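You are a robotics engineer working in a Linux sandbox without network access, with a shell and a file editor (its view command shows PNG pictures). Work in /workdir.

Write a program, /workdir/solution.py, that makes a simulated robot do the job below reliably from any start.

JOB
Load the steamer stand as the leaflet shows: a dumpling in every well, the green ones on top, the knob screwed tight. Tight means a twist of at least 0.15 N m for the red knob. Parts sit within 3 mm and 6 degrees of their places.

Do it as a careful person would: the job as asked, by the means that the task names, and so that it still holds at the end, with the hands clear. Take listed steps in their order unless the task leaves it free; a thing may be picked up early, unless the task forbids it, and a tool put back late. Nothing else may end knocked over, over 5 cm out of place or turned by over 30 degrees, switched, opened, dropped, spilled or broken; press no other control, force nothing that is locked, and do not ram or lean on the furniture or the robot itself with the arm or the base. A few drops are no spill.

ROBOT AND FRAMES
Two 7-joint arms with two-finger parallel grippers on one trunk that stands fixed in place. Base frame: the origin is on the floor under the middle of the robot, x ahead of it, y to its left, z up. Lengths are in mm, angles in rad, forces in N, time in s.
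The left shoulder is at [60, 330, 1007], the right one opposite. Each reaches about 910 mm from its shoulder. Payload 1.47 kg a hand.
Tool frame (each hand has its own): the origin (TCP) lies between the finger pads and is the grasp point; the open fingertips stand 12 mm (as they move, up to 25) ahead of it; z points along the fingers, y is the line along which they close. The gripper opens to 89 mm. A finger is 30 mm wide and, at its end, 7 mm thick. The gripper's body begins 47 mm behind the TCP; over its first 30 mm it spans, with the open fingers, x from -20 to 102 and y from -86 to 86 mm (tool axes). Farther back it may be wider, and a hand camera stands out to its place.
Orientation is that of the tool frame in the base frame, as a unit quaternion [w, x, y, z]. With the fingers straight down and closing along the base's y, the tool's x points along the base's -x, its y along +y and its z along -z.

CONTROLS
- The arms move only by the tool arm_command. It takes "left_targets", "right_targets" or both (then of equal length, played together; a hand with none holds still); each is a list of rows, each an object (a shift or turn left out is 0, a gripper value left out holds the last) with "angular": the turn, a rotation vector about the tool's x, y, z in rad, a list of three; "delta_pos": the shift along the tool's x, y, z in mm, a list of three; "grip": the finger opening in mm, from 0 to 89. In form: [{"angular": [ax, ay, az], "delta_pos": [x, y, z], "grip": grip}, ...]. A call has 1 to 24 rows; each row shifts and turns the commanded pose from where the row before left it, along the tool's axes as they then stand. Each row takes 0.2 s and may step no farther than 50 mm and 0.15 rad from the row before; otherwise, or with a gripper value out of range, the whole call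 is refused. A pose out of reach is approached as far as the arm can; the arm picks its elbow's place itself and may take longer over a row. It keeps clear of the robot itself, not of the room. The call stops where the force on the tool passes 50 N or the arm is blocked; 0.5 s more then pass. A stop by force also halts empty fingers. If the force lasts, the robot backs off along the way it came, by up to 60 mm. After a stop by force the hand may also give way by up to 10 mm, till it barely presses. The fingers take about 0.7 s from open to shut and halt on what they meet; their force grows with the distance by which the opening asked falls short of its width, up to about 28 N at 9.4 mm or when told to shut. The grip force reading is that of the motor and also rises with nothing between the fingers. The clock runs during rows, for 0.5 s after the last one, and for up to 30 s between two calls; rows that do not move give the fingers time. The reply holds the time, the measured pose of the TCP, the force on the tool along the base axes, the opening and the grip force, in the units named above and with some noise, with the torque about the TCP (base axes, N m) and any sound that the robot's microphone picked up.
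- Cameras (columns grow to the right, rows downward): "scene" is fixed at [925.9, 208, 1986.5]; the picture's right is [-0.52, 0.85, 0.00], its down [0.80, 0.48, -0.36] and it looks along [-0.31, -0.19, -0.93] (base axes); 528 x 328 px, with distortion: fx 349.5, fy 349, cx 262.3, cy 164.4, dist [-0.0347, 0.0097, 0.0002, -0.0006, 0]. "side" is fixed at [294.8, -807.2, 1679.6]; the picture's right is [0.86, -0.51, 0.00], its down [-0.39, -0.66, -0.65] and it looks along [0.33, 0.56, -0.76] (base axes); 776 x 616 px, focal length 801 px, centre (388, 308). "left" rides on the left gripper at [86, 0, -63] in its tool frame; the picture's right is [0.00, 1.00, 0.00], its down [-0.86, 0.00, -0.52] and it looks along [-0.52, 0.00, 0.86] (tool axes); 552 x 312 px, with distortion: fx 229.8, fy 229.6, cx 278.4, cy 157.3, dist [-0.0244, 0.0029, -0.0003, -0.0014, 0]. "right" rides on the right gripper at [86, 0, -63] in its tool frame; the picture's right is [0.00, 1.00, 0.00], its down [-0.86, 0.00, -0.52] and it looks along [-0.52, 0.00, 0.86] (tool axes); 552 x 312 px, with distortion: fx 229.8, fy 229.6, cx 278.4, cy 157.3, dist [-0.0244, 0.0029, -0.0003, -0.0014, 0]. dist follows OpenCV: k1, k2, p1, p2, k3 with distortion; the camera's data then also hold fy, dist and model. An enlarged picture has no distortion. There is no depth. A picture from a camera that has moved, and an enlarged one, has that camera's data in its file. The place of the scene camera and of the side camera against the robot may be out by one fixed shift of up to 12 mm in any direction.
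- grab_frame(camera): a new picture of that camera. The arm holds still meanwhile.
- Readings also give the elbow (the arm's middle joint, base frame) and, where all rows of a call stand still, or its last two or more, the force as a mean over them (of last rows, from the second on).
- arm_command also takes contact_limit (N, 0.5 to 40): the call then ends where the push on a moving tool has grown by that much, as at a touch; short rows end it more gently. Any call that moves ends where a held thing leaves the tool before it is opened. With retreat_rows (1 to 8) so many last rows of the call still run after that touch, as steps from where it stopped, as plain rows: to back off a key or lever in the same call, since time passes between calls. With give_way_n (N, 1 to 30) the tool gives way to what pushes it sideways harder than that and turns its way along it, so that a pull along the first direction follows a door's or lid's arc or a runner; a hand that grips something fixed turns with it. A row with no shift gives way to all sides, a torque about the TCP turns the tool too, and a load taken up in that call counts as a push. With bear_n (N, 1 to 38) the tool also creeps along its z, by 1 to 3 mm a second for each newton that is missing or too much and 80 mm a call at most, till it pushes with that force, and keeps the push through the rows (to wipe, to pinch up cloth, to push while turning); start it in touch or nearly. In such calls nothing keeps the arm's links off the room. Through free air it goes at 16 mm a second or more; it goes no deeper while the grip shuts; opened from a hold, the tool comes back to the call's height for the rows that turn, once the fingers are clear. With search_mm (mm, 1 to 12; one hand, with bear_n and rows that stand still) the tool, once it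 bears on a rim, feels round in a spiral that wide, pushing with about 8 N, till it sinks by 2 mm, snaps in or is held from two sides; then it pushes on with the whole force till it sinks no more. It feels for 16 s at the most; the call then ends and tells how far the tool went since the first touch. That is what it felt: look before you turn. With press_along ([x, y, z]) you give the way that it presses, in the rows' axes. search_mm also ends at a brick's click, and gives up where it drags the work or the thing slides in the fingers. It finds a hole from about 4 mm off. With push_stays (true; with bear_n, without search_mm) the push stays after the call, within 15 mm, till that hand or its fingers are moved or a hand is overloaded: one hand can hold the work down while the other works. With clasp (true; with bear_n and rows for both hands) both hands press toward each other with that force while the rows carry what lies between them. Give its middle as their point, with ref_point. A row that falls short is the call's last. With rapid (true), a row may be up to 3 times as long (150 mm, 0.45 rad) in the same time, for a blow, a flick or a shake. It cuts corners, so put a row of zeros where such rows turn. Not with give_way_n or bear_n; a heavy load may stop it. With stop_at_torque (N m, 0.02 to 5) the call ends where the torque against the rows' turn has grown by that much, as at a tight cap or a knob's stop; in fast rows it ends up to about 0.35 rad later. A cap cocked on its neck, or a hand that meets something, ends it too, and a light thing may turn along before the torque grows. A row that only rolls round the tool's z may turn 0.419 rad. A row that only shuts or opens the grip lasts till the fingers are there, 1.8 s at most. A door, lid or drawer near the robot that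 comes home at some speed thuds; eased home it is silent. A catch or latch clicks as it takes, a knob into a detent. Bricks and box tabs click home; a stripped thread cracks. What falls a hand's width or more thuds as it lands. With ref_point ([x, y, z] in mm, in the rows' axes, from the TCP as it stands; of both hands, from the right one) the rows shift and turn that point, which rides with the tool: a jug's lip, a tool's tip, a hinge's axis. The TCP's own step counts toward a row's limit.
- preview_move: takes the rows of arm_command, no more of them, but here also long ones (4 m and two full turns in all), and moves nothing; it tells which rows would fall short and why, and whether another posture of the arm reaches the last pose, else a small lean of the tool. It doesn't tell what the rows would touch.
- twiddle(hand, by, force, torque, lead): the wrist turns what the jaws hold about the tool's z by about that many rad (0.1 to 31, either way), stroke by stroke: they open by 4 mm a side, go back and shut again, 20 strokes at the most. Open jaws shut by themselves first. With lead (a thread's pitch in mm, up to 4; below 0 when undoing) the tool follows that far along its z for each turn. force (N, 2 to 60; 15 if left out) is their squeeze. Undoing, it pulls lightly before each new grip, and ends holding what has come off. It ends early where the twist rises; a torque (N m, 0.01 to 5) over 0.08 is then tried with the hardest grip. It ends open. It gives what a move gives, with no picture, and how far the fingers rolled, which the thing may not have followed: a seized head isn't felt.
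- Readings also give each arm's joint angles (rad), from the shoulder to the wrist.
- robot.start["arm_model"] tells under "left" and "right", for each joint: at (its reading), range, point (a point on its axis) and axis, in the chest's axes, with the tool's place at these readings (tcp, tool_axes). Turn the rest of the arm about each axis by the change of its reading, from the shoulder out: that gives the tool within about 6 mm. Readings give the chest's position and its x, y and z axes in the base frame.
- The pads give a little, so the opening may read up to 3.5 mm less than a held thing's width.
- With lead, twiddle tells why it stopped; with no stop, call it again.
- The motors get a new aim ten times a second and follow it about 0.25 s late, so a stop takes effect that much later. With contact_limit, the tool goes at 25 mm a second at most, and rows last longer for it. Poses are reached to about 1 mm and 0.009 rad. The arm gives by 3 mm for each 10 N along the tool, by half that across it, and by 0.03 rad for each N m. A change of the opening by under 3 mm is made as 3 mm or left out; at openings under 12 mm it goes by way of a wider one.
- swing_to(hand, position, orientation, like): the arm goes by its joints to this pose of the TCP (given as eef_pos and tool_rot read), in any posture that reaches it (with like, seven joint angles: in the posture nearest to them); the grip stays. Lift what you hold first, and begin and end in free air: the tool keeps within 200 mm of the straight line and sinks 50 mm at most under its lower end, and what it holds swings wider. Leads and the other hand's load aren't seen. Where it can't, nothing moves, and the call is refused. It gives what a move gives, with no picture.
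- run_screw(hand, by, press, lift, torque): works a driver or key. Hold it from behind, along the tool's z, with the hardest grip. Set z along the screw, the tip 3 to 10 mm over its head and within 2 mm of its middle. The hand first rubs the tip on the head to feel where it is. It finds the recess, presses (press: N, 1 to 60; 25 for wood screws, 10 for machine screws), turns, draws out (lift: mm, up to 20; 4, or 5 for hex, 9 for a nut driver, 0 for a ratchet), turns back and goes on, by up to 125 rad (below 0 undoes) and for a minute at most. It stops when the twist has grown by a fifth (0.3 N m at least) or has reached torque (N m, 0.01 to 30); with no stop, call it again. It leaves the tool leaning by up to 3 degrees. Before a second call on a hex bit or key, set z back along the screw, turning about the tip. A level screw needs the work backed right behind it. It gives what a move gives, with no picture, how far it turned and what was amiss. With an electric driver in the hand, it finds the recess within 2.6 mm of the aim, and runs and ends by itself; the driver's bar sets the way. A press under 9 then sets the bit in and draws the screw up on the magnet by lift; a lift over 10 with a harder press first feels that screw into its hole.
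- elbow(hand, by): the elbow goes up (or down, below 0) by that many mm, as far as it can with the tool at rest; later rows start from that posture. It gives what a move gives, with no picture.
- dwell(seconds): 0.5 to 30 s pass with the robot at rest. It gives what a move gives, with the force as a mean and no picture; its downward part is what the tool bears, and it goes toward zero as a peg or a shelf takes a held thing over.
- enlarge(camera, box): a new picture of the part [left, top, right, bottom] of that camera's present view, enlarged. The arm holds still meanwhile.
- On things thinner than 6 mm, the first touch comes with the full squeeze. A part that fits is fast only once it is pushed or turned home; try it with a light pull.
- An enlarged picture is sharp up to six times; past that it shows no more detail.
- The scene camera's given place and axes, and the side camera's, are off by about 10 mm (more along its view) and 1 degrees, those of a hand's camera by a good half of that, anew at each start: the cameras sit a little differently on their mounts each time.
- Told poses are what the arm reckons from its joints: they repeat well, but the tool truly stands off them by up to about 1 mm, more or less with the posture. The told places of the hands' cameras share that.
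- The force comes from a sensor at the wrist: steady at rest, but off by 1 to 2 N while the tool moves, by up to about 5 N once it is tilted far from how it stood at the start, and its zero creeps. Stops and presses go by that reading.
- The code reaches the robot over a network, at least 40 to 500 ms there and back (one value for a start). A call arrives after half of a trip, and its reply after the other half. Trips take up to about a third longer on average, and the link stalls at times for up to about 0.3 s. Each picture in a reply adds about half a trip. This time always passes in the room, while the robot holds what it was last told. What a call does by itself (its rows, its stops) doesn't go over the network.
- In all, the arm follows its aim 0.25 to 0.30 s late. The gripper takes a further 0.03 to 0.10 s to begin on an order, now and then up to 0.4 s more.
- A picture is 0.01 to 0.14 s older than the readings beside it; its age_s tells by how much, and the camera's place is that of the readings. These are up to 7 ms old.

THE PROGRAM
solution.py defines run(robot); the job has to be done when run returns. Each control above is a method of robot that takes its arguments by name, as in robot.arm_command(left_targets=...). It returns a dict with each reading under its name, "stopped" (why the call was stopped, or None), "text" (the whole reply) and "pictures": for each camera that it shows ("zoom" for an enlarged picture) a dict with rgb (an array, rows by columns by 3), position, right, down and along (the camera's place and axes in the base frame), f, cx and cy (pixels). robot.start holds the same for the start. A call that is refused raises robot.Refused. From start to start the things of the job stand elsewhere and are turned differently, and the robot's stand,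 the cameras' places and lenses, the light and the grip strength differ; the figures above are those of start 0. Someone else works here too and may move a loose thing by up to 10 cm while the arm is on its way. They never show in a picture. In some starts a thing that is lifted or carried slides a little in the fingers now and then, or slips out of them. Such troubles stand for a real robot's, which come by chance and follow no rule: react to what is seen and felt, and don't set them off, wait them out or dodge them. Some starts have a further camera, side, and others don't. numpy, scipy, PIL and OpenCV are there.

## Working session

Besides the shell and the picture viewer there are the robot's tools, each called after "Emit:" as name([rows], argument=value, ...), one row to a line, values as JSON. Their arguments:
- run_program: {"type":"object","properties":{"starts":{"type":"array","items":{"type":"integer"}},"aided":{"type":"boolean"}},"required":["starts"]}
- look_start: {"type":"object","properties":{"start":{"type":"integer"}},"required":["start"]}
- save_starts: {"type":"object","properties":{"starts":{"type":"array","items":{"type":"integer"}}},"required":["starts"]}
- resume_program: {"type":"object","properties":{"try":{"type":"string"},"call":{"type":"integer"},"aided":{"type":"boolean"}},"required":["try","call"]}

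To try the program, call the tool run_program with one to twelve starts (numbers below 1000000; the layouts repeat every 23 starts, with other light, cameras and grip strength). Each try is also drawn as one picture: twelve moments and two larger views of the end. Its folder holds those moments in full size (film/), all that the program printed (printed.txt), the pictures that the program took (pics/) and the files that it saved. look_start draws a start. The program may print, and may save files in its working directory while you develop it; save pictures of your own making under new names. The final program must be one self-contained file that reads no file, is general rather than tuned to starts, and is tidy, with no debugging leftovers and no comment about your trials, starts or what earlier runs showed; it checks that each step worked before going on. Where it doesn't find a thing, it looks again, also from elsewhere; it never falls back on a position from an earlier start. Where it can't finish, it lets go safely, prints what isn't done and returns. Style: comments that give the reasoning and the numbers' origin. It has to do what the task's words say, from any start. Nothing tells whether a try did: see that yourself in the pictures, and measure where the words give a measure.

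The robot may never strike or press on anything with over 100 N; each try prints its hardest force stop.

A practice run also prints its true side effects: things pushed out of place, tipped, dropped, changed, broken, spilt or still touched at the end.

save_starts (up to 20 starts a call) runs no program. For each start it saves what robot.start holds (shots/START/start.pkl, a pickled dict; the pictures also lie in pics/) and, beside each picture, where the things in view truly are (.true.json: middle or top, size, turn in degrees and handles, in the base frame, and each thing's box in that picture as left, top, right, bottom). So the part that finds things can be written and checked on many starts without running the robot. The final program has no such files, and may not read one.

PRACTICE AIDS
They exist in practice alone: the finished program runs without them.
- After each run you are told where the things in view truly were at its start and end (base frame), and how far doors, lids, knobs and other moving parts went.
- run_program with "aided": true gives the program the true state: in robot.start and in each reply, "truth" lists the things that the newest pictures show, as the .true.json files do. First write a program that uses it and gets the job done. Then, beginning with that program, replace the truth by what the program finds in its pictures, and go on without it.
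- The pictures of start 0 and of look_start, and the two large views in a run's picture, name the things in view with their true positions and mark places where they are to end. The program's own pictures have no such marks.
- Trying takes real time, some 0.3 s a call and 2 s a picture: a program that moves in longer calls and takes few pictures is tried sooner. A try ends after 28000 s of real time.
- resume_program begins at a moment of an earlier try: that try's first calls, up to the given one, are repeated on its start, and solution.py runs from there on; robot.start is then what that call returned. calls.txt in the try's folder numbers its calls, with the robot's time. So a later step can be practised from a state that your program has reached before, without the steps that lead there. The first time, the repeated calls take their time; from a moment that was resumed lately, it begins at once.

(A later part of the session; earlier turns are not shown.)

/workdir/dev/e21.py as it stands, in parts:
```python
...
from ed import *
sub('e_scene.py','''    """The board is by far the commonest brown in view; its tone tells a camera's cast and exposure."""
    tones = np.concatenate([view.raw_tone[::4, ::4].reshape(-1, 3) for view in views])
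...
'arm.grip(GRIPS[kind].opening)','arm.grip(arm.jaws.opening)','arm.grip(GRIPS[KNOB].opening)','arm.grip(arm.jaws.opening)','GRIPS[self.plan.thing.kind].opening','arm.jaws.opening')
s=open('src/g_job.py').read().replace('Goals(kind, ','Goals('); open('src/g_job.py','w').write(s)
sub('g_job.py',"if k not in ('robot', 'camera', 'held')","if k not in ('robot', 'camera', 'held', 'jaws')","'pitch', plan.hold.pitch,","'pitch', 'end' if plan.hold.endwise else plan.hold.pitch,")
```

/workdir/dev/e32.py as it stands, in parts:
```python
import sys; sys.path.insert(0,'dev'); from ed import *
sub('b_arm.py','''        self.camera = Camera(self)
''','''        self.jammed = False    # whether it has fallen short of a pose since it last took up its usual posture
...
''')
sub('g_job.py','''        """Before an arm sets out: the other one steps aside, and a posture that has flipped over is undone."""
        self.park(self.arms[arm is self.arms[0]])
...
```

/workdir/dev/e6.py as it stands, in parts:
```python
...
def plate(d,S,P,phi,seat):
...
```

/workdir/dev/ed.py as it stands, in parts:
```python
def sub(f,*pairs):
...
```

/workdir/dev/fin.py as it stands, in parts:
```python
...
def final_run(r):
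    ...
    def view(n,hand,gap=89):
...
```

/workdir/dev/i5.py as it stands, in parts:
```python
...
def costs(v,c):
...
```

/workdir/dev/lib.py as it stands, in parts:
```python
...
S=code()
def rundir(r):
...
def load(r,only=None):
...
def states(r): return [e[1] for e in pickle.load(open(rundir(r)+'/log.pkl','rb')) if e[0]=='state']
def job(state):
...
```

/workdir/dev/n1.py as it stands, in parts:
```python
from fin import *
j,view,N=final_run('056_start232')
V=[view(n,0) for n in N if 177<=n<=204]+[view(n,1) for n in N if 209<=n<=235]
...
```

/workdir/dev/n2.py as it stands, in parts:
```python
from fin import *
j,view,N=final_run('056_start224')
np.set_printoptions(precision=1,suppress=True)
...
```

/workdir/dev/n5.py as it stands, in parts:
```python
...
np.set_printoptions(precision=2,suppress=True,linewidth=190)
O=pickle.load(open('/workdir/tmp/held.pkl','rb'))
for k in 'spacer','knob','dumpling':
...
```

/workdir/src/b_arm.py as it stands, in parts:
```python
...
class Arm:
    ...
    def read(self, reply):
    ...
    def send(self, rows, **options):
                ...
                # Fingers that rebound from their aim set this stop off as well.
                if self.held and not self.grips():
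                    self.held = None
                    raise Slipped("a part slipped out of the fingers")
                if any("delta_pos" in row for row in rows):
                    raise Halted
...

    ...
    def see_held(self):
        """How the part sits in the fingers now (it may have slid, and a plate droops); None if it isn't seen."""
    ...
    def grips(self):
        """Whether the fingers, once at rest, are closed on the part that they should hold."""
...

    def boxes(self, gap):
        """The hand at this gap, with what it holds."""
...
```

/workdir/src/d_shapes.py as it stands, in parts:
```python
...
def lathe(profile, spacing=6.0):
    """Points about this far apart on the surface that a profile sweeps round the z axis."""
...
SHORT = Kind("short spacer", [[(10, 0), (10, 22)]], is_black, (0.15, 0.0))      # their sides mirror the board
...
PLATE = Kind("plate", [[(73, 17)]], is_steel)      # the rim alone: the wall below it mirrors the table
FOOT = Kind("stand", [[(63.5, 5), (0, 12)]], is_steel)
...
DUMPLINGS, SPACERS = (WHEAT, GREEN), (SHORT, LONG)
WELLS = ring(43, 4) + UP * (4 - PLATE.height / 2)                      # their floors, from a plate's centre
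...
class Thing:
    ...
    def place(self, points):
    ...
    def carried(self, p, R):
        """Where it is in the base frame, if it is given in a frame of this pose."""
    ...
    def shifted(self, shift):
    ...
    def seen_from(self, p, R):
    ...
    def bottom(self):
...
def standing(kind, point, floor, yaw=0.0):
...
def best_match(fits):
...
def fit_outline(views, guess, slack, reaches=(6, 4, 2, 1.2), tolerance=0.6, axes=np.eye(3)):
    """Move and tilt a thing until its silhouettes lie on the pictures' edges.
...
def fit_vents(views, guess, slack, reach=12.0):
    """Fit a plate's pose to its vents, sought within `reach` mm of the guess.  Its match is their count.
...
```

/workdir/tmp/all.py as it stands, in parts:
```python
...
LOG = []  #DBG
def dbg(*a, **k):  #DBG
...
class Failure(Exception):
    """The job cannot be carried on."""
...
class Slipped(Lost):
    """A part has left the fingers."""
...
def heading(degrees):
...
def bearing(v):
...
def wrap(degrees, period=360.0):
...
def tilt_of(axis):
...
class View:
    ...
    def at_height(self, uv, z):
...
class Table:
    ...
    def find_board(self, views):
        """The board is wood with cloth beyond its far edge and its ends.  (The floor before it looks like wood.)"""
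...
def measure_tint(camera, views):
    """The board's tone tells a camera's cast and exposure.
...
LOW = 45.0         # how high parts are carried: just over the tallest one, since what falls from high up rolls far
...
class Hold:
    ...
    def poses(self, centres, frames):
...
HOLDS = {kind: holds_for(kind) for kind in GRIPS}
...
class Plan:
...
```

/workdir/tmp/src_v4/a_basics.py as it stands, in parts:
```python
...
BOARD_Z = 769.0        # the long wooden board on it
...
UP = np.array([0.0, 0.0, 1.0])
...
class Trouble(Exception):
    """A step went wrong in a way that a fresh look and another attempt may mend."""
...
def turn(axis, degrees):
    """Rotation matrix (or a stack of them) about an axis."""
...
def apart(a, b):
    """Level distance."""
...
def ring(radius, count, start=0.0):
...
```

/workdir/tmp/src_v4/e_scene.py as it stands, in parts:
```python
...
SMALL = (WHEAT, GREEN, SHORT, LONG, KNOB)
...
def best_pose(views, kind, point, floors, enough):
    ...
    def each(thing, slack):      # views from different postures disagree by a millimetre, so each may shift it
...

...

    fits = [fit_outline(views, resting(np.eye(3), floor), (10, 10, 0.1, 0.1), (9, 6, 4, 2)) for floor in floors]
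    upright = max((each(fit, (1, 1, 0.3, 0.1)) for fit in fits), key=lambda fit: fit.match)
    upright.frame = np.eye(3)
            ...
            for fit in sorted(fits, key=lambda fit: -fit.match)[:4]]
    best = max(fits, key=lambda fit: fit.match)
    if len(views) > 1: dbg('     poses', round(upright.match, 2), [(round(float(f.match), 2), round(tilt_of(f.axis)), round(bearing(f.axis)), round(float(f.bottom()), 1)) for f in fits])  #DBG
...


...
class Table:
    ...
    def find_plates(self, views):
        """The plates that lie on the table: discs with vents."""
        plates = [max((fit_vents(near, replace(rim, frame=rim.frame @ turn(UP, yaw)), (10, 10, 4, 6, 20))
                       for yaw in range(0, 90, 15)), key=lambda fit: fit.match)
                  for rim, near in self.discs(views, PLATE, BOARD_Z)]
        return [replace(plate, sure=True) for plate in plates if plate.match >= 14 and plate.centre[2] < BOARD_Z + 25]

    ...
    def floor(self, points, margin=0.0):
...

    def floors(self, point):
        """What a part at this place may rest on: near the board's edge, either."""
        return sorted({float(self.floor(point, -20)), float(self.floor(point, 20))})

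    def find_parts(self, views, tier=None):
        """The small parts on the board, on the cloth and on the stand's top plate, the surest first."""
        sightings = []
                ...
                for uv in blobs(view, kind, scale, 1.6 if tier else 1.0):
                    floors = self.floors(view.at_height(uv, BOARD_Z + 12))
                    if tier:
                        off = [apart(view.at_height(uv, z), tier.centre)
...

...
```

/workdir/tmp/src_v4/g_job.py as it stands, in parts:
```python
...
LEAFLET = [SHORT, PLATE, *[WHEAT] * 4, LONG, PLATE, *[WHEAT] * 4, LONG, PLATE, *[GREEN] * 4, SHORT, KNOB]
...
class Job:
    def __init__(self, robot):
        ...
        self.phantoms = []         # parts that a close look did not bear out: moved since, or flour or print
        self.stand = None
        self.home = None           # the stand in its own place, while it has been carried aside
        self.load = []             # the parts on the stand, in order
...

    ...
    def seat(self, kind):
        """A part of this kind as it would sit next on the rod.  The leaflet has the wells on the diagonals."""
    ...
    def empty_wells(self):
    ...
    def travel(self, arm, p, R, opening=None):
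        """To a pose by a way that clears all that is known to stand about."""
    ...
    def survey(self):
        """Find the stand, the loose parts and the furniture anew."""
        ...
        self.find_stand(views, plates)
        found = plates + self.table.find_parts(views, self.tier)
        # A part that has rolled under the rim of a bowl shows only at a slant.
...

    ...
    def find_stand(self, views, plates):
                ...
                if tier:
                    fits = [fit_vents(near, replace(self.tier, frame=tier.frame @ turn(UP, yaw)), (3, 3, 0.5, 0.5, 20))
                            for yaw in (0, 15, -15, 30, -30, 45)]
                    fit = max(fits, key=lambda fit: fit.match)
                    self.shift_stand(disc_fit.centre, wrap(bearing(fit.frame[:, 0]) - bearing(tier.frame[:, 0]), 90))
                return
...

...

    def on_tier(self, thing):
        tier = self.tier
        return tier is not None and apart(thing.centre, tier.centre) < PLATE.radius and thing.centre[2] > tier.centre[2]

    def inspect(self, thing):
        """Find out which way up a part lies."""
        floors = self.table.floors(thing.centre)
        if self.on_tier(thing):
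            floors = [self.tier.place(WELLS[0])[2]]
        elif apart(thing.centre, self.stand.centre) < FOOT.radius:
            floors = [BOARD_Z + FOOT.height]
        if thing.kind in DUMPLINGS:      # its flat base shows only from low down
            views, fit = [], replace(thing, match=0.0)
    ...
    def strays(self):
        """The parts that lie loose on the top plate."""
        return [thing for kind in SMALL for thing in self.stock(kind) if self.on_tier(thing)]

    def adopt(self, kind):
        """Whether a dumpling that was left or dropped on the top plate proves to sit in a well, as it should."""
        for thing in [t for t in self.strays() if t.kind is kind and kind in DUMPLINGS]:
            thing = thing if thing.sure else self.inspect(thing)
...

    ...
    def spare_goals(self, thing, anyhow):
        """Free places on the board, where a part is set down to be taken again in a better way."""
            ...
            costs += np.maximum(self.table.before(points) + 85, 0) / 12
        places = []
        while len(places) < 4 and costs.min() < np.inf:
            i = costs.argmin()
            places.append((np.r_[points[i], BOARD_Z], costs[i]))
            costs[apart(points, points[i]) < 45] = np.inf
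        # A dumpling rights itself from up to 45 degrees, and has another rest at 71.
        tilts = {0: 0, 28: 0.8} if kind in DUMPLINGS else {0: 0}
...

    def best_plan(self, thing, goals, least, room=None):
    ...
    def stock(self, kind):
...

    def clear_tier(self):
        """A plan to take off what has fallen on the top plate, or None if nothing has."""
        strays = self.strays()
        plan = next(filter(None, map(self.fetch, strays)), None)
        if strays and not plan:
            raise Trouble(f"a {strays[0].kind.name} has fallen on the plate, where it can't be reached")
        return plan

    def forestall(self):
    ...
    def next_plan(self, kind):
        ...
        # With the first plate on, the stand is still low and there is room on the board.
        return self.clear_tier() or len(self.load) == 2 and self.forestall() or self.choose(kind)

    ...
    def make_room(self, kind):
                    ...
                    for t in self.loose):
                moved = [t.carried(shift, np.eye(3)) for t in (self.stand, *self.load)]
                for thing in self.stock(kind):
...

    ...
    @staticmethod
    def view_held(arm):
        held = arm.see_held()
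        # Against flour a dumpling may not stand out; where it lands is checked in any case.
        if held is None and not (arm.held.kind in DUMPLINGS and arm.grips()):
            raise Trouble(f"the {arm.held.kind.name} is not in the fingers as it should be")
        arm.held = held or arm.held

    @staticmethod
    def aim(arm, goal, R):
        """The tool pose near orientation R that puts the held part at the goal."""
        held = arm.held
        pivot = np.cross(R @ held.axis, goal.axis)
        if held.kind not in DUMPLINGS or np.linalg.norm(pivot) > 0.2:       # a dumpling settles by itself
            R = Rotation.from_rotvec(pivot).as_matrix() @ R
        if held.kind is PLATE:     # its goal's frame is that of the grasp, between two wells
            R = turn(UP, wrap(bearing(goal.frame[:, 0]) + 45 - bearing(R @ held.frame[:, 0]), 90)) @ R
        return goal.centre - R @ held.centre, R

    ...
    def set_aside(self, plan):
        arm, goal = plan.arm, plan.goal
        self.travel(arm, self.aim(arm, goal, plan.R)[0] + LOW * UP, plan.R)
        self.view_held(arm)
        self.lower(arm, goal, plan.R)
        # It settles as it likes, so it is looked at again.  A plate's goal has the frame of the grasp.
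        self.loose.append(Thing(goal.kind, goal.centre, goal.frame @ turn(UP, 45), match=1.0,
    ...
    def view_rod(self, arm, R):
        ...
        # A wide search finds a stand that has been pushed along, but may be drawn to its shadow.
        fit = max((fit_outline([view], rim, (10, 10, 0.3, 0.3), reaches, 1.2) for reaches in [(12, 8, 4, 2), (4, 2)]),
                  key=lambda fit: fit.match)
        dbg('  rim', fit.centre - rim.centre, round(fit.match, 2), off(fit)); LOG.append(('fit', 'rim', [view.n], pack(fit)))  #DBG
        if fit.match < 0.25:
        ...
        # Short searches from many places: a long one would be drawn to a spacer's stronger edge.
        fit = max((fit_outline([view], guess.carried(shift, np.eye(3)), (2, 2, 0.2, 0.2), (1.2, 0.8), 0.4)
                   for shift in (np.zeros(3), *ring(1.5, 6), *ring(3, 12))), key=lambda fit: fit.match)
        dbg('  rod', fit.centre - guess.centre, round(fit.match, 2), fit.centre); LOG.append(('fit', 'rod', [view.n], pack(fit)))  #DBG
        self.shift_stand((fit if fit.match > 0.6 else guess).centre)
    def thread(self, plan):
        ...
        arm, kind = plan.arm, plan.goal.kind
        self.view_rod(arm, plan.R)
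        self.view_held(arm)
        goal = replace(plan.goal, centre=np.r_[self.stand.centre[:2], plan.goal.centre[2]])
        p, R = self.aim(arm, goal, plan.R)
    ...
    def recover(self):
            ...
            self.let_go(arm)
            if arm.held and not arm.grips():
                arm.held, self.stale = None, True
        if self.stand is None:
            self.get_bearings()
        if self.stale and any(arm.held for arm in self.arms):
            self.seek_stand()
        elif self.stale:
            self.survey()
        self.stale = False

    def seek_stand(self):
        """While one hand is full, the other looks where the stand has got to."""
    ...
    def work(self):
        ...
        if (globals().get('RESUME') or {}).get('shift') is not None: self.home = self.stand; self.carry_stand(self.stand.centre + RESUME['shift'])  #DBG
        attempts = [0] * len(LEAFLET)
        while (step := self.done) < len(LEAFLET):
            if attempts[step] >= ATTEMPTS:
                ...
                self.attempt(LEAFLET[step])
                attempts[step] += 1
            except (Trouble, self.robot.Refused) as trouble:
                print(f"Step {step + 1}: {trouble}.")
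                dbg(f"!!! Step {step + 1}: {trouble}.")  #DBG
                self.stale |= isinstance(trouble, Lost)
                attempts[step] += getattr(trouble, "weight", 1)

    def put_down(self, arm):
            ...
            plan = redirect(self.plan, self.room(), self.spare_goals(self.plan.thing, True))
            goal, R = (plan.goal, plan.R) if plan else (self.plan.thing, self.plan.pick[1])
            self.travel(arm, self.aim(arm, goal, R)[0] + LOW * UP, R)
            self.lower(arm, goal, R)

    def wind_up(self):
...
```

```bash
cd /workdir && python3 - <<'EOF'
import sys; sys.path.insert(0,'dev')
from ed import *
sub('e_scene.py','''max((each(fit, (1, 1, 0.3, 0.1)) for fit in fits), key=lambda fit: fit.match)''','''best_match(each(fit, (1, 1, 0.3, 0.1)) for fit in fits)''')
sub('e_scene.py','''    best = max(fits, key=lambda fit: fit.match)''','''    best = best_match(fits)''')
sub('e_scene.py','''        plates = [max((fit_vents(near, replace(rim, frame=rim.frame @ turn(UP, yaw)), (10, 10, 4, 6, 20))
                       for yaw in range(0, 90, 15)), key=lambda fit: fit.match)
''','''        plates = [best_match(fit_vents(near, replace(rim, frame=rim.frame @ turn(UP, yaw)), (10, 10, 4, 6, 20))
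                             for yaw in range(0, 90, 15))
''')
sub('g_job.py','''                    fits = [fit_vents(near, replace(self.tier, frame=tier.frame @ turn(UP, yaw)), (3, 3, 0.5, 0.5, 20))
                            for yaw in (0, 15, -15, 30, -30, 45)]
                    fit = max(fits, key=lambda fit: fit.match)
''','''                    fit = best_match(fit_vents(near, replace(self.tier, frame=frame), (3, 3, 0.5, 0.5, 20))
                                     for frame in tier.frame @ turn(UP, (0, 15, -15, 30, -30, 45)))
''')
sub('g_job.py','''t.carried(shift, np.eye(3)) for t in''','''t.shifted(shift) for t in''')
sub('g_job.py','''        fit = max((fit_outline([view], rim, (10, 10, 0.3, 0.3), reaches, 1.2) for reaches in [(12, 8, 4, 2), (4, 2)]),
                  key=lambda fit: fit.match)
''','''        fit = best_match(fit_outline([view], rim, (10, 10, 0.3, 0.3), reaches, 1.2)
                         for reaches in [(12, 8, 4, 2), (4, 2)])
''')
sub('g_job.py','''        fit = max((fit_outline([view], guess.carried(shift, np.eye(3)), (2, 2, 0.2, 0.2), (1.2, 0.8), 0.4)
                   for shift in (np.zeros(3), *ring(1.5, 6), *ring(3, 12))), key=lambda fit: fit.match)
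''','''        fit = best_match(fit_outline([view], guess.shifted(shift), (2, 2, 0.2, 0.2), (1.2, 0.8), 0.4)
                         for shift in (np.zeros(3), *ring(1.5, 6), *ring(3, 12)))
''')
# ---- parts in loose plates
sub('e_scene.py','''    def find_parts(self, views, tier=None):
        """The small parts on the board, on the cloth and on the stand's top plate, the surest first."""''',
'''    def find_parts(self, views, plates, tier):
        """The small parts on the board, on the cloth, in loose plates and on the stand's top one, the surest first."""''')
sub('e_scene.py','''                    floors = self.floors(view.at_height(uv, BOARD_Z + 12))
''','''                    floors = self.floors(view.at_height(uv, BOARD_Z + 12), plates)
''')
sub('e_scene.py','''    def floors(self, point):
        """What a part at this place may rest on: near the board's edge, either."""
        return sorted({float(self.floor(point, -20)), float(self.floor(point, 20))})
''','''    def floors(self, point, plates):
        """What a part at this place may rest on: one of these plates, else board or cloth, and at the edge either."""
        return ([plate.place(WELLS[0])[2] for plate in plates if apart(point, plate.centre) < PLATE.radius]
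                or sorted({float(self.floor(point, -20)), float(self.floor(point, 20))}))
''')
s=open('src/g_job.py').read()
s=s.replace('self.table.find_parts(views, self.tier)','self.table.find_parts(views, plates, self.tier)')
open('src/g_job.py','w').write(s)
sub('g_job.py','''    def on_tier(self, thing):
        tier = self.tier
        return tier is not None and apart(thing.centre, tier.centre) < PLATE.radius and thing.centre[2] > tier.centre[2]

    def inspect(self, thing):
        """Find out which way up a part lies."""
        floors = self.table.floors(thing.centre)
        if self.on_tier(thing):
            floors = [self.tier.place(WELLS[0])[2]]
        elif apart(thing.centre, self.stand.centre) < FOOT.radius:
            floors = [BOARD_Z + FOOT.height]
''','''    def plates_under(self, thing):
        """The plate in which a small part lies, be it loose or the stand's top one; a list of one or none."""
        return [t for t in (self.tier, *self.loose) if t and t.kind is PLATE
                and apart(thing.centre, t.centre) < PLATE.radius and thing.centre[2] > t.centre[2]][:1]

    def inspect(self, thing):
        """Find out which way up a part lies."""
        floors = self.table.floors(thing.centre, self.plates_under(thing))
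        if apart(thing.centre, self.stand.centre) < FOOT.radius:
            floors = [max(*floors, BOARD_Z + FOOT.height)]
''')
sub('g_job.py','''        """The parts that lie loose on the top plate."""
        return [thing for kind in SMALL for thing in self.stock(kind) if self.on_tier(thing)]
''','''        """The parts that have fallen into a plate."""
        return [thing for kind in SMALL for thing in self.stock(kind) if self.plates_under(thing)]
''')
sub('g_job.py','''        for thing in [t for t in self.strays() if t.kind is kind and kind in DUMPLINGS]:''',
'''        for thing in [t for t in self.stock(kind) if kind in DUMPLINGS and self.tier in self.plates_under(t)]:''')
sub('g_job.py','''    def clear_tier(self):
        """A plan to take off what has fallen on the top plate, or None if nothing has."""
        strays = self.strays()
        plan = next(filter(None, map(self.fetch, strays)), None)
        if strays and not plan:
            raise Trouble(f"a {strays[0].kind.name} has fallen on the plate, where it can't be reached")
        return plan
''','''    def clear_plates(self):
        """A plan to take out what has fallen into a plate, before it is buried; None if nothing has."""
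        plan = next(filter(None, map(self.fetch, self.strays())), None)
        for thing in [] if plan else self.strays():
            thing.sure = False       # another look may show a little more room
            raise Trouble(f"a {thing.kind.name} has fallen into a plate, where it can't be reached")
        return plan
''')
sub('g_job.py','self.clear_tier() or','self.clear_plates() or')
EOF
grep -n "on_tier\|clear_tier\|\.floors(" src/*.py; cat dev/g4.py | head -30; sed -n 1,38p src/a_basics.py
```

```text
src/e_scene.py:171:                    floors = self.floors(view.at_height(uv, BOARD_Z + 12), plates)
src/g_job.py:267:        floors = self.table.floors(thing.centre, self.plates_under(thing))
"dry run of the choosing logic from a logged state, with made-up handling"
from lib import *
import time
from dataclasses import replace
def dry(j,name,verbose=True):
    S.dbg=lambda *a,**k:None
    log=[]
    def inspect(t):
        log.append('i')
        if t.match<0.6: j.loose.remove(t); raise S.Trouble('phantom')
        if t.moves==0 and t.kind not in S.DUMPLINGS or t.moves and S.tilt_of(t.axis)>45: return j.swap(t,replace(t,sure=True))
        u=S.standing(t.kind,t.centre,max(j.table.floors(t.centre))); return j.swap(t,replace(t,centre=u.centre,frame=u.frame,sure=True))
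    j.inspect=inspect; n=0; t0=time.time()
    while len(j.load)<len(S.LEAFLET) and n<8:
        kind=S.LEAFLET[len(j.load)]; n+=1
        try: plan=j.next_plan(kind)
        except S.Trouble as e: log.append(f'<{e}>'); continue
        if plan is None: log.append('NONE'); break
        j.loose.remove(plan.thing); g=plan.goal
        if plan.final:
            j.load.append(replace(g,frame=np.eye(3)) if kind in S.DUMPLINGS else j.seat(kind)); n=0; log.append(str(len(j.load)))
        else:
            j.loose.append(S.Thing(g.kind,g.centre,g.frame@S.turn(S.UP,45),match=1.0,sure=g.kind is S.PLATE,moves=plan.thing.moves+1)); log.append('a')
    print(name,'OK' if len(j.load)==len(S.LEAFLET) else 'STUCK',round(time.time()-t0),' '.join(log),flush=True)
if __name__=='__main__':
    for r in sys.argv[1:]:
        r,_,k=r.partition(':'); St=[s for s in states(r) if s['stand'] is not None and s['loose']]; dry(job(St[int(k or 0)]),r)
"""Load the steamer stand as the leaflet shows and screw its knob tight.

Leaflet: short spacer, plate, 4 wheat dumplings, long spacer, plate, 4 wheat dumplings, long spacer,
plate, 4 green dumplings, short spacer, knob.  The tiers stand well above well.

Everything is found with the two hand cameras.  Lengths are in mm and in the base frame unless a name
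or a comment says otherwise.
"""
import math
from contextlib import suppress
from dataclasses import dataclass, replace
from functools import cached_property
from itertools import islice, product

import cv2
import numpy as np
from scipy import ndimage
from scipy.optimize import least_squares
from scipy.spatial import cKDTree
from scipy.spatial.transform import Rotation
import pickle, time, traceback  #DBG
np.set_printoptions(precision=2, suppress=True, linewidth=200)  #DBG
LOG = []  #DBG
def dbg(*a, **k):  #DBG
    with open('dbg.txt' if 'solution' in str(globals().get('__file__', 'solution')) and __name__ != 'sol' else '/dev/stdout', 'a') as f: print(*a, **k, file=f)  #DBG

# ----------------------------------------------------------------------------------------------
# Sizes, measured by triangulation in enlarged hand-camera pictures
# ----------------------------------------------------------------------------------------------
CLOTH_Z = 759.0        # the table's top
BOARD_Z = 769.0        # the long wooden board on it
ROD_TOP = BOARD_Z + 169.0      # the stand's rod, threaded at the top
THREAD_START = 5.0     # the knob's thread (M8, pitch 1.25) begins this far up its bore
HUB = 8.0              # a plate's thickness at its hub, where it lies between two spacers

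UP = np.array([0.0, 0.0, 1.0])
DOWN = np.diag([-1.0, 1.0, -1.0])            # fingers straight down, camera towards -x
```

```bash
cd /workdir && python3 - <<'EOF'
import sys; sys.path.insert(0,'dev')
from ed import *
sub('g_job.py','''        """The parts that have fallen into a plate."""
        return [thing for kind in SMALL for thing in self.stock(kind) if self.plates_under(thing)]
''','''        """The parts that have fallen into a plate, less the finds that close looks have twice failed to bear out."""
        return [t for kind in SMALL for t in self.stock(kind) if self.plates_under(t) and (t.sure or t.match > 0.25)]
''')
sub('g_job.py','''    def view_held(arm):
        held = arm.see_held()
        # Against flour a dumpling may not stand out; where it lands is checked in any case.
        if held is None and not (arm.held.kind in DUMPLINGS and arm.grips()):
            raise Trouble(f"the {arm.held.kind.name} is not in the fingers as it should be")
        arm.held = held or arm.held
''','''    def view_held(arm):
        """Measure how the part sits in the fingers now.  False if it is there, but can't be made out."""
        held = arm.see_held()
        if held is None:
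            arm.check_hold()
        arm.held = held or arm.held
        return held is not None

    def vet_hold(self, plan):
        """A part that sits badly in the fingers doesn't go to the rod: it is set down and taken anew."""
        arm = plan.arm
        # A plate droops by 6 degrees as a rule, and by twice that when it hangs by the last 5 mm of its rim.
        if not self.view_held(arm) or arm.held.kind is PLATE and tilt_of(-arm.held.axis) > 12:
            self.plan.final = False
            raise Trouble(f"the {arm.held.kind.name} has shifted in the fingers")
''')
sub('b_arm.py','''                if self.held and not self.grips():
                    self.held = None
                    raise Slipped("a part slipped out of the fingers")
''','''                self.check_hold()
''')
sub('b_arm.py','''    def boxes(self, gap):''','''    def check_hold(self):
        if self.held and not self.grips():
            self.held = None
            raise Slipped("a part slipped out of the fingers")

    def boxes(self, gap):''')
sub('g_job.py','''        self.view_rod(arm, plan.R)
        self.view_held(arm)
''','''        if kind is PLATE:      # before it is carried over anything
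            self.vet_hold(plan)
        self.view_rod(arm, plan.R)
        self.vet_hold(plan)
''')
sub('g_job.py','''                held = arm.held
                self.view_held(arm)
                entered, arm.held = held.centre[2] - arm.held.centre[2] < 4, held
''','''                held = arm.held
                entered, arm.held = self.view_held(arm) and held.centre[2] - arm.held.centre[2] < 4, held
''')
sub('g_job.py','''        self.travel(arm, self.aim(arm, goal, plan.R)[0] + LOW * UP, plan.R)
        self.view_held(arm)
        self.lower(arm, goal, plan.R)
''','''        self.shunned.append(goal.centre)
        p, R = self.aim(arm, goal, plan.R)
        self.travel(arm, p + LOW * UP, R)
        self.view_held(arm)
        self.lower(arm, goal, plan.R)
        self.shunned.pop()
''')
sub('g_job.py','''        self.stand = None
        self.home''','''        self.shunned = []          # places on the board where a part could not be set down
        self.stand = None
        self.home''')
sub('g_job.py','''        places = []
        while len(places) < 4 and costs.min() < np.inf:
            i = costs.argmin()
            places.append((np.r_[points[i], BOARD_Z], costs[i]))
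            costs[apart(points, points[i]) < 45] = np.inf
''','''        places = [(np.r_[thing.centre[:2], BOARD_Z], -1)] if kind is PLATE else []       # it fitted where it lay
        while len(places) < 4 and costs.min() < np.inf:
            i = costs.argmin()
            places.append((np.r_[points[i], BOARD_Z], costs[i]))
            costs[apart(points, points[i]) < 45] = np.inf
        places = [(place, cost + 3 * sum(apart(place, q) < 30 for q in self.shunned)) for place, cost in places]
''')
sub('g_job.py','''        if self.stale and any(arm.held for arm in self.arms):
            self.seek_stand()
        elif self.stale:
            self.survey()
        self.stale = False
''','''        if self.stale and any(arm.held for arm in self.arms):
            self.seek_stand()
            self.stale = not self.plan.final       # the rest is looked at once the part is on the board
        elif self.stale:
            self.survey()
            self.stale = False
''')
sub('g_job.py','''        attempts = [0] * len(LEAFLET)
''','''        attempts, last = [0] * len(LEAFLET), None
''')
sub('g_job.py','''                attempts[step] += 1
''','''                attempts[step], last = attempts[step] + 1, None
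''')
sub('g_job.py','''                self.stale |= isinstance(trouble, Lost)
''','''                # The same trouble twice running calls for a fresh start: with empty hands, and a new look at it all.
                again, last = str(trouble) == last, str(trouble)
                self.stale |= again or isinstance(trouble, Lost)
                if again and self.plan:
                    self.plan.final = False
''')
sub('g_job.py','''            goal, R = (plan.goal, plan.R) if plan else (self.plan.thing, self.plan.pick[1])
            self.travel(arm, self.aim(arm, goal, R)[0] + LOW * UP, R)
            self.lower(arm, goal, R)
''','''            self.set_aside(plan or replace(self.plan, goal=self.plan.thing, R=self.plan.pick[1]))
''')
EOF
grep -n -A22 "def attempt" src/g_job.py | grep -v DBG; grep -n -A10 "def put_down" src/g_job.py; grep -n -B3 -A3 "self.check_hold" src/b_arm.py
```

```text
778:    def attempt(self, kind):
779-        """One move towards the leaflet's next step: it may only bring the part to a better place."""
780-        arm = next((arm for arm in self.arms if arm.held), None)
781-        if arm:
782-            self.make_way(arm)
783-            plan = (redirect(self.plan, self.room(), self.final_goals(kind)) if self.plan.final else None) or redirect(
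784-                self.plan, self.room(), self.spare_goals(self.plan.thing, True))
785-            if plan is None:
786-                raise Trouble(f"there is no place for the {arm.held.kind.name}")
787-        elif self.done < len(self.load):       # the work was broken off before the last part had been checked
788-            return self.check_seat()
789-        elif self.adopt(kind):
790-            return
791-        elif plan := self.next_plan(kind):
793-            self.pick(plan)
794-        else:
795-            return self.put_stand_back() if self.home else self.make_room(kind)
796-        if not plan.final:
797-            self.set_aside(plan)
798-        elif kind in DUMPLINGS:
799-            self.fill_well(plan)
800-        else:
853:    def put_down(self, arm):
854-        """Get rid of a part that is still in hand: on a free place, or else where it was taken from."""
855-        self.let_go(arm)
856-        if arm.held:
857-            self.make_way(arm)
858-            plan = redirect(self.plan, self.room(), self.spare_goals(self.plan.thing, True))
859-            self.set_aside(plan or replace(self.plan, goal=self.plan.thing, R=self.plan.pick[1]))
860-
861-    def wind_up(self):
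862-        """Leave the stand in its place, and the hands empty and well away from the work."""
863-        arms = sorted(self.arms, key=lambda arm: arm.parked) if self.stand else []
135-                if "left the tool" not in str(reply["stopped"]):
136-                    raise Bumped(reply["stopped"])
137-                # Fingers that rebound from their aim set this stop off as well.
138:                self.check_hold()
139-                if any("delta_pos" in row for row in rows):
140-                    raise Halted
141-        return False
```

```bash
cd /workdir && python3 - <<'EOF'
import pickle,numpy as np
O=pickle.load(open('/workdir/tmp/held.pkl','rb'))
for k in 'spacer','knob','dumpling':
    m=np.array([o['m'][np.argmax(o['m']-[.12,0,.12,.12,.12])] for o in O if k in o['kind']]); m0=np.array([o['m'][0] for o in O if k in o['kind']])
    print(k,np.sort(m)[:6].round(2),(m<=.4).sum(),(m0<=.4).sum(),len(m))
print([(o['d'],o['n'],o['m'].round(2),np.round(o['col'],1), o['true']) for o in O if 'dump' in o['kind'] and o['m'][0]<=.4<o['m'].max()])
import sys; sys.path.insert(0,'dev')
from ed import *
sub('b_arm.py','''            self.held = None
            raise Slipped("a part slipped out of the fingers")
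''','''            self.held, self.way_out = None, self.p if self.way_out is None else self.way_out
            raise Slipped("a part slipped out of the fingers")
''')
sub('g_job.py','''            if arm.held and not arm.grips():
                arm.held, self.stale = None, True
''','''            arm.check_hold()
''')
EOF
cat > dev/n6.py <<'EOF'
"reachability of parts that have fallen into a plate"
from lib import *
from dataclasses import replace
import time
S.dbg=lambda *a,**k:None
rng=np.random.default_rng(int(sys.argv[2])); St=[s for s in states('049_start205') if s['stand'] is not None and s['loose']]
def dense(k): return np.concatenate([S.lathe([(0,p[0][1]),*p,(0,p[-1][1])],2.5) for p in k.pieces])-S.UP*k.height/2
def rest(kind,plate,others):
    P=dense(kind); W=plate.place(S.WELLS); z0=plate.centre[2]-8.5
    def height(x):
        t=S.Thing(kind,np.r_[x[:2],0],S.turn(S.UP,x[2])@S.turn((0,1,0),x[3])); Q=t.place(P); r=S.apart(Q,plate.centre); w=np.min([S.apart(Q,c) for c in W],0)
        g=z0+np.where(r>69,17,np.where(r<11,8,np.where((w>17)&(w<23),8,4))); g=np.where((r<10)&(plate.centre[2]>790),950,g)
        for o in others: d=S.apart(Q,o.centre); g=np.where(d<18.8,np.maximum(g,o.centre[2]-4+np.sqrt(np.maximum(18.8**2-d**2,0))),g)
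        return replace(t,centre=np.r_[x[:2],(g-Q[:,2]).max()],sure=True,match=1)
    while True:
        x=np.r_[(plate.centre+S.heading(rng.uniform(0,360))*62*rng.random()**.5)[:2],rng.uniform(0,360),rng.choice([0,71,159]) if kind in S.DUMPLINGS else 73 if kind is S.KNOB else 90]; t=height(x)
        for _ in range(150):
            y=x+rng.normal(0,[1,1,3,3]); u=height(y)
            if u.centre[2]<t.centre[2]: x,t=y,u
        if t.bottom()<z0+8.5 and S.apart(t.centre,plate.centre)<66: return t
n=int(sys.argv[1]); st=next(s for s in St if len(s['load'])==n)
for kind in S.SHORT,S.LONG,S.KNOB,S.WHEAT:
    res=[]; t0=time.time()
    for k in range(10):
        j=job(st); plate=j.tier or [t for t in j.loose if t.kind is S.PLATE][k%3]
        t=rest(kind,plate,[o for o in j.load if o.kind in S.DUMPLINGS and o.centre[2]>plate.centre[2]]); j.loose.append(t)
        ok=next((l for l in S.CLEARANCES if j.best_plan(t,j.spare_goals(t,l<=2),l)),None)
        res.append(f"{ok}"+(f"(r{S.apart(t.centre,plate.centre):.0f} t{S.tilt_of(t.axis):.0f} a{S.wrap(S.bearing(t.axis)-S.bearing(t.centre-plate.centre),180):.0f})" if ok is None else ''))
    print(n,kind.name,*res,round(time.time()-t0),'s',flush=True)
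EOF
(timeout 550 python3 dev/n6.py 1 0 > tmp/o1.txt 2>&1 &  timeout 550 python3 dev/n6.py 11 1 > tmp/o2.txt 2>&1; wait); cat tmp/o1.txt tmp/o2.txt
```

```text
spacer [0.79 0.79 0.79 0.81 0.83 0.83] 0 0 271
knob [0.65 0.72 0.73 0.74 0.75 0.76] 0 1 156
dumpling [0.08 0.08 0.08 0.09 0.12 0.13] 64 66 1009
[('035_start106', 47, array([0.38, 0.44, 0.4 , 0.27, 0.24]), array([0.7, 0.6, 0.7, 0.8, 0.8]), array([ 0.56522908, -0.13654031, -0.29952791])), ('035_start107', 51, array([0.38, 0.38, 0.39, 0.44, 0.25]), array([0.7, 0.7, 0.6, 0.6, 0.6]), array([-0.37608141,  0.9485712 , -0.00106903])), ('038_start135', 59, array([0.4 , 0.44, 0.43, 0.39, 0.09]), array([0.7, 0.7, 0.6, 0.6, 0.6]), array([0.29594084, 0.21064688, 0.29721931])), ('038_start136', 88, array([0.39, 0.4 , 0.36, 0.34, 0.13]), array([0.8, 0.7, 0.8, 0.8, 0.7]), array([ 0.75751081,  0.39743058, -0.20503558])), ('041_start139', 47, array([0.39, 0.43, 0.38, 0.3 , 0.23]), array([0.6, 0.6, 0.6, 0.7, 0.7]), array([ 0.34276072, -0.49939385, -0.10476861])), ('049_start203', 63, array([0.38, 0.42, 0.36, 0.18, 0.22]), array([0.7, 0.7, 0.7, 0.7, 0.7]), None), ('049_start209', 61, array([0.13, 0.41, 0.31, 0.3 , 0.19]), array([0.5, 0.5, 0.5, 0.5, 0.5]), None), ('049_start213', 57, array([0.27, 0.47, 0.27, 0.3 , 0.31]), array([0.5, 0.4, 0.5, 0.6, 0.6]), None)]
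1 short spacer 0.5 2 2 4 2 2 4 2 2 2 14 s
1 long spacer 4 4 4 4 2 4 0.5 4 4 4 7 s
1 knob 2 4 2 4 4 4 4 4 4 4 4 s
1 wheat dumpling 4 2 4 2 4 2 4 4 4 4 5 s
11 short spacer -1.5 None(r53 t90 a44) 2 -1.5 2 -1.5 0.5 4 -1.5 0.5 37 s
11 long spacer -1.5 4 -1.5 4 4 -1.5 2 0.5 2 -1.5 28 s
11 knob 2 4 2 None(r48 t72 a60) 2 0.5 2 4 4 2 11 s
11 wheat dumpling -1.5 -1.5 -1.5 2 0.5 None(r54 t125 a25) 2 4 2 2 23 s
```

```bash
cd /workdir && grep -l "dumpling is not in the fingers" runs/0[3-5]*/printed.txt; for f in $(grep -l "dumpling is not in the fingers" runs/0[4-5]*/dbg.txt); do echo == $f; grep -B4 -A5 "dumpling is not in the fingers" $f | cut -c1-170; done | head -70; python3 - <<'EOF'
import glob,re,numpy as np
r=[]
for f in sorted(glob.glob('/workdir/runs/04*/dbg.txt')+glob.glob('/workdir/runs/038*/dbg.txt')):
    for l in open(f):
        m=re.match(r'\s*grip (\S+) (\S+) err',l)
        if m and 33<float(m[1])<37: r.append(float(m[2]))
print(len(r),np.percentile(r,[0,1,2,5,10,50,90,99,100]))
EOF
```

```text
runs/031_start12/printed.txt
runs/031_start5/printed.txt
runs/043_start184/printed.txt
runs/044_start185/printed.txt
runs/044_start193/printed.txt
runs/047_start202/printed.txt
runs/056_start228/printed.txt
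448 [ 0.     0.1    1.04   1.435  1.7    2.5    3.6    9.506 19.4  ]
```

```bash
cd /workdir && cat > dev/n7.py <<'EOF'
from lib import *
import re
ims=[];lab=[]
for r in '043_start184 044_start185 044_start193 047_start202 056_start228'.split():
    d=rundir(r); calls=[l.split() for l in open(d+'/calls.txt')]; s=''.join({'enlarge':'E','dwell':'D','arm_command':'a'}.get(c[3],'o') for c in calls)
    files=sorted(glob.glob(d+'/pics/*_zoom.png'),key=lambda f:int(os.path.basename(f).split('_')[0]))
    for m in re.finditer('ED+ED|EDD',s):
        print(r,calls[m.start()][1],s[m.start()-6:m.end()+25]); k=s[:m.start()].count('E')
        if files:
            for q in (0,1,2,3): ims.append(cv2.resize(cv2.imread(files[k+q]),(368,210))); lab.append(r[-3:]+' '+calls[m.start()][1])
montage(ims,'tmp/m1.png',4,1,lab)
EOF
python3 dev/n7.py
```

```text
043_start184 400.5 DEaaaEEDEDEaaaaEEaEEaEEaEaEaEaoEaoE
044_start185 747.8 aaoaaEEDEDEaaoaaaEEaEEaEEaEaEaoEaoE
044_start193 848.9 DDDaaaEDEDaaEaaaaaaaEaaaEaaaaEaaaDa
047_start202 546.9 aaaaaEEDEDEaaaooaaEEaEEaEEaEaEaoEao
056_start228 1517.0 aaaaaEEDEDEaaaooaaEEaEEaEEaEaEaoEao
```

View /workdir/tmp/m1.png

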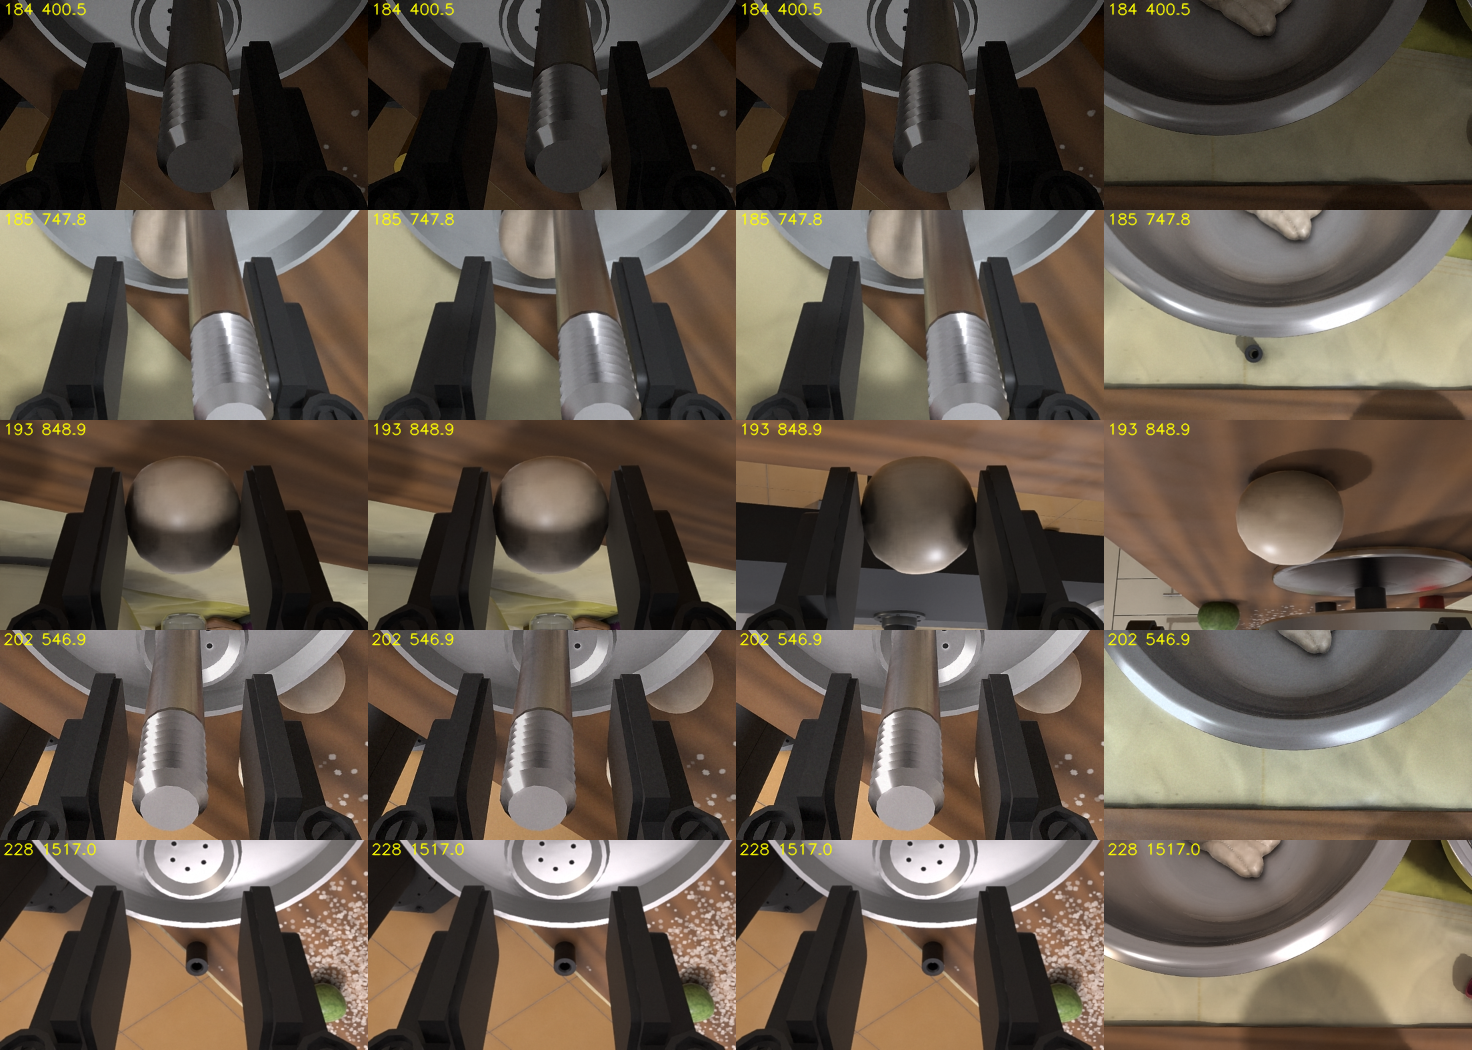

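```bash
cd /workdir && python3 - <<'EOF'
import sys; sys.path.insert(0,'dev')
from ed import *
sub('g_job.py','''        self.travel(arm, p + LOW * UP, R)
        self.view_held(arm)
''','''        self.travel(arm, p + LOW * UP, R)
        if held := arm.see_held():
            arm.held = held
        else:       # it may have been lost on the way
            self.stale = True
''')
EOF
cat dev/resume.py; cat > dev/n8.py <<'EOF'
"states for resuming the two failed tries of run 056 (final build, so no log)"
from fin import *
from dataclasses import replace
out={}
j,view,N=final_run('056_start232')
V=[view(n,0) for n in N if 177<=n<=204]+[view(n,1) for n in N if 209<=n<=235]
def take(j,V):
    Z=[v for v in V if v.f>300]; W=[v for v in V if v.f<300]
    for a in j.arms: S.measure_tint(a.camera,[v for v in Z if v.camera is a.camera and v.C[0]>500])
    j.table.find_board(Z+W); j.scan=lambda rows,slant=0: ([],[]) if slant else (Z,W); j.survey()
take(j,V); S.LOG.clear(); S.dump(j); out[232]=S.LOG[-1][1]; out[232]['survey']=True
j,view,N=final_run('056_start224')
j.stand=S.standing(S.FOOT,np.array([628.,-10]),S.BOARD_Z)
for k in S.LEAFLET[:7]:
    if k in S.DUMPLINGS: w=j.empty_wells()[0]; j.load.append(replace(S.standing(k,w,w[2]),sure=True))
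    else: j.load.append(replace(j.seat(k),sure=True))
take(j,[view(n,0) for n in N if 405<=n<=431]+[view(n,1) for n in N if 437<=n<=462])
S.LOG.clear(); S.dump(j); out[224]=S.LOG[-1][1]; out[224]['plate']=True
pickle.dump(out,open('tmp/states.pkl','wb'))
EOF
python3 dev/n8.py; cat > dev/hook3.py <<'EOF'

_restore, _attempt = restore, Job.attempt
def restore(j):
    reply = j.robot.dwell(seconds=0.5)
    d = pickle.load(open('/workdir/tmp/states.pkl', 'rb'))[232 if reply['clock'] < 400 else 224]; _restore(j, d)
    for arm in j.arms: arm.read(reply); arm.p, arm.R, arm.way_out, arm.opening = arm.at, arm.at_R, None, arm.gap
    j.goal = 9 if d.get('plate') else 2
    if d.get('plate'):
        arm = j.arms[0]; thing = min((t for t in j.loose if t.kind is PLATE), key=lambda t: t.centre[1]); j.loose.remove(thing)
        hold = HOLDS[PLATE][0]; pick = hold.poses(thing.centre, thing.frame @ turn(UP, 45))
        arm.held, arm.jaws, arm.opening = thing.seen_from(*pick), hold.grip, 0.0
        j.plan = Plan(arm, thing, hold, pick, -UP, None, None, True, 0)
        return True
    j.loose = [t for t in j.loose if t.kind is not SHORT]
def _a(self, kind):
    if self.done >= self.goal: raise Failure("probe ends")
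    _attempt(self, kind)
Job.attempt = _a
EOF
python3 dev/build.py dev/hook3.py
```

```text
"usage: resume.py run clock : writes tmp/state.pkl for the last state at or before that clock, and tells the call"
from lib import *
r=sys.argv[1]; st=[s for s in states(r) if s['clock']<=float(sys.argv[2])][-1]
pickle.dump(st,open('tmp/state.pkl','wb'))
print(len(st['load']),st['clock'],[l for l in open(rundir(r)+'/calls.txt') if abs(float(l.split()[1])-st['clock'])<3])
2348 lines
[ 0.29  1.51 -1.57] [ 0.13  0.14 -0.36] 150 154 [ 86.45  -0.35 -63.26]
  tips (np.int64(10), np.int64(10), 150)
calib right [11.86 -2.07 -0.32] [-0.42  0.58  0.47] 115 127 [ 86.2   0.  -63.2]
  tips (np.int64(9), np.int64(10), 115)
survey [577.82  -9.86 775.  ] 20 [('wheat', [0.98, 0.96, 0.91, 0.91, 0.89, 0.87, 0.86, 0.48, 0.47, 0.39]), ('green', [1.0, 1.0, 0.97, 0.76]), ('short', [0.76, 0.69]), ('long ', [0.94, 0.91]), ('knob', [0.95]), ('plate', [94.0, 69.0, 41.0])]
calib left [ 4.33 -0.9  -1.3 ] [-0.69 -0.15 -0.8 ] 146 151 [ 86.4  -0.5 -63.2]
  tips (np.int64(10), np.int64(10), 146)
calib right [ 1.13 -3.66  4.21] [-0.02 -0.2  -0.22] 127 134 [ 86.1    0.23 -63.4 ]
  tips (np.int64(10), np.int64(9), 127)
survey [629.39  -9.54 775.  ] 20 [('wheat', [0.98, 0.94, 0.89, 0.87, 0.59, 0.57]), ('green', [0.91, 0.85, 0.84, 0.84]), ('short', [0.96]), ('long ', [0.94]), ('knob', [0.88]), ('plate', [69.0, 70.0])]
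```

Emit:
resume_program(try="056_start224", call=432)

```text
start 224: the program ran to its end; ended at 796 s after 140 calls; force stops 0; side effects: none; picture: runs/058_start224/film.png
truly, at the start (base frame, mm): steamer stand middle [628.0, -10.0, 853.0], turned -90.0 degrees; short spacer middle [502.0, 121.0, 780.0], turned -7.0 degrees; steamer plate middle [596.0, 511.0, 777.0], turned 146.0 degrees; wheat dumpling middle [672.0, -182.0, 783.0], turned 93.0 degrees; wheat dumpling middle [636.0, -466.0, 783.0], turned -177.0 degrees; wheat dumpling middle [537.0, -201.0, 783.0], turned 104.0 degrees; wheat dumpling middle [676.0, -268.0, 783.0], turned 137.0 degrees; long spacer middle [580.0, -143.0, 788.0], turned 27.0 degrees; steamer plate middle [566.0, 302.0, 777.0], turned -70.0 degrees; wheat dumpling middle [597.0, -336.0, 783.0], turned -93.0 degrees; wheat dumpling middle [540.0, -270.0, 783.0], turned -154.0 degrees; wheat dumpling middle [679.0, -337.0, 783.0], turned -145.0 degrees; wheat dumpling middle [609.0, -196.0, 783.0], turned -101.0 degrees; long spacer middle [653.0, -120.0, 788.0], turned -90.0 degrees; steamer plate middle [650.0, 154.0, 777.0], turned -50.0 degrees; spinach dumpling middle [536.0, -336.0, 783.0], turned -81.0 degrees
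truly, at the end (base frame, mm): steamer stand middle [629.0, -9.0, 853.0], turned -90.0 degrees; short spacer middle [502.0, 121.0, 780.0], turned -7.0 degrees; steamer plate middle [629.0, -9.0, 858.0], turned 90.0 degrees; wheat dumpling middle [660.0, 20.0, 821.0], turned 70.0 degrees; wheat dumpling middle [636.0, -466.0, 783.0], turned -177.0 degrees; wheat dumpling middle [658.0, -40.0, 823.0], turned 146.0 degrees; wheat dumpling middle [600.0, 23.0, 820.0], turned 169.0 degrees; long spacer middle [580.0, -143.0, 788.0], turned 27.0 degrees; steamer plate middle [588.0, 117.0, 803.0], turned -109.0 degrees; wheat dumpling middle [597.0, -37.0, 822.0], turned -79.0 degrees; wheat dumpling middle [543.0, -277.0, 783.0], turned -153.0 degrees; wheat dumpling middle [679.0, -337.0, 783.0], turned -145.0 degrees; wheat dumpling middle [660.0, 23.0, 867.0], turned -81.0 degrees; long spacer middle [629.0, -9.0, 830.0], turned 115.0 degrees; steamer plate middle [629.0, -10.0, 812.0], turned -93.0 degrees; spinach dumpling middle [536.0, -336.0, 783.0], turned -81.0 degrees
Step 8: the plate has shifted in the fingers.
Step 8: a part slipped out of the fingers.
Not finished: probe ends.
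Still to go on: wheat dumpling, wheat dumpling, wheat dumpling, long spacer, plate, green dumpling, green dumpling, green dumpling, green dumpling, short spacer, knob.
real 184
```

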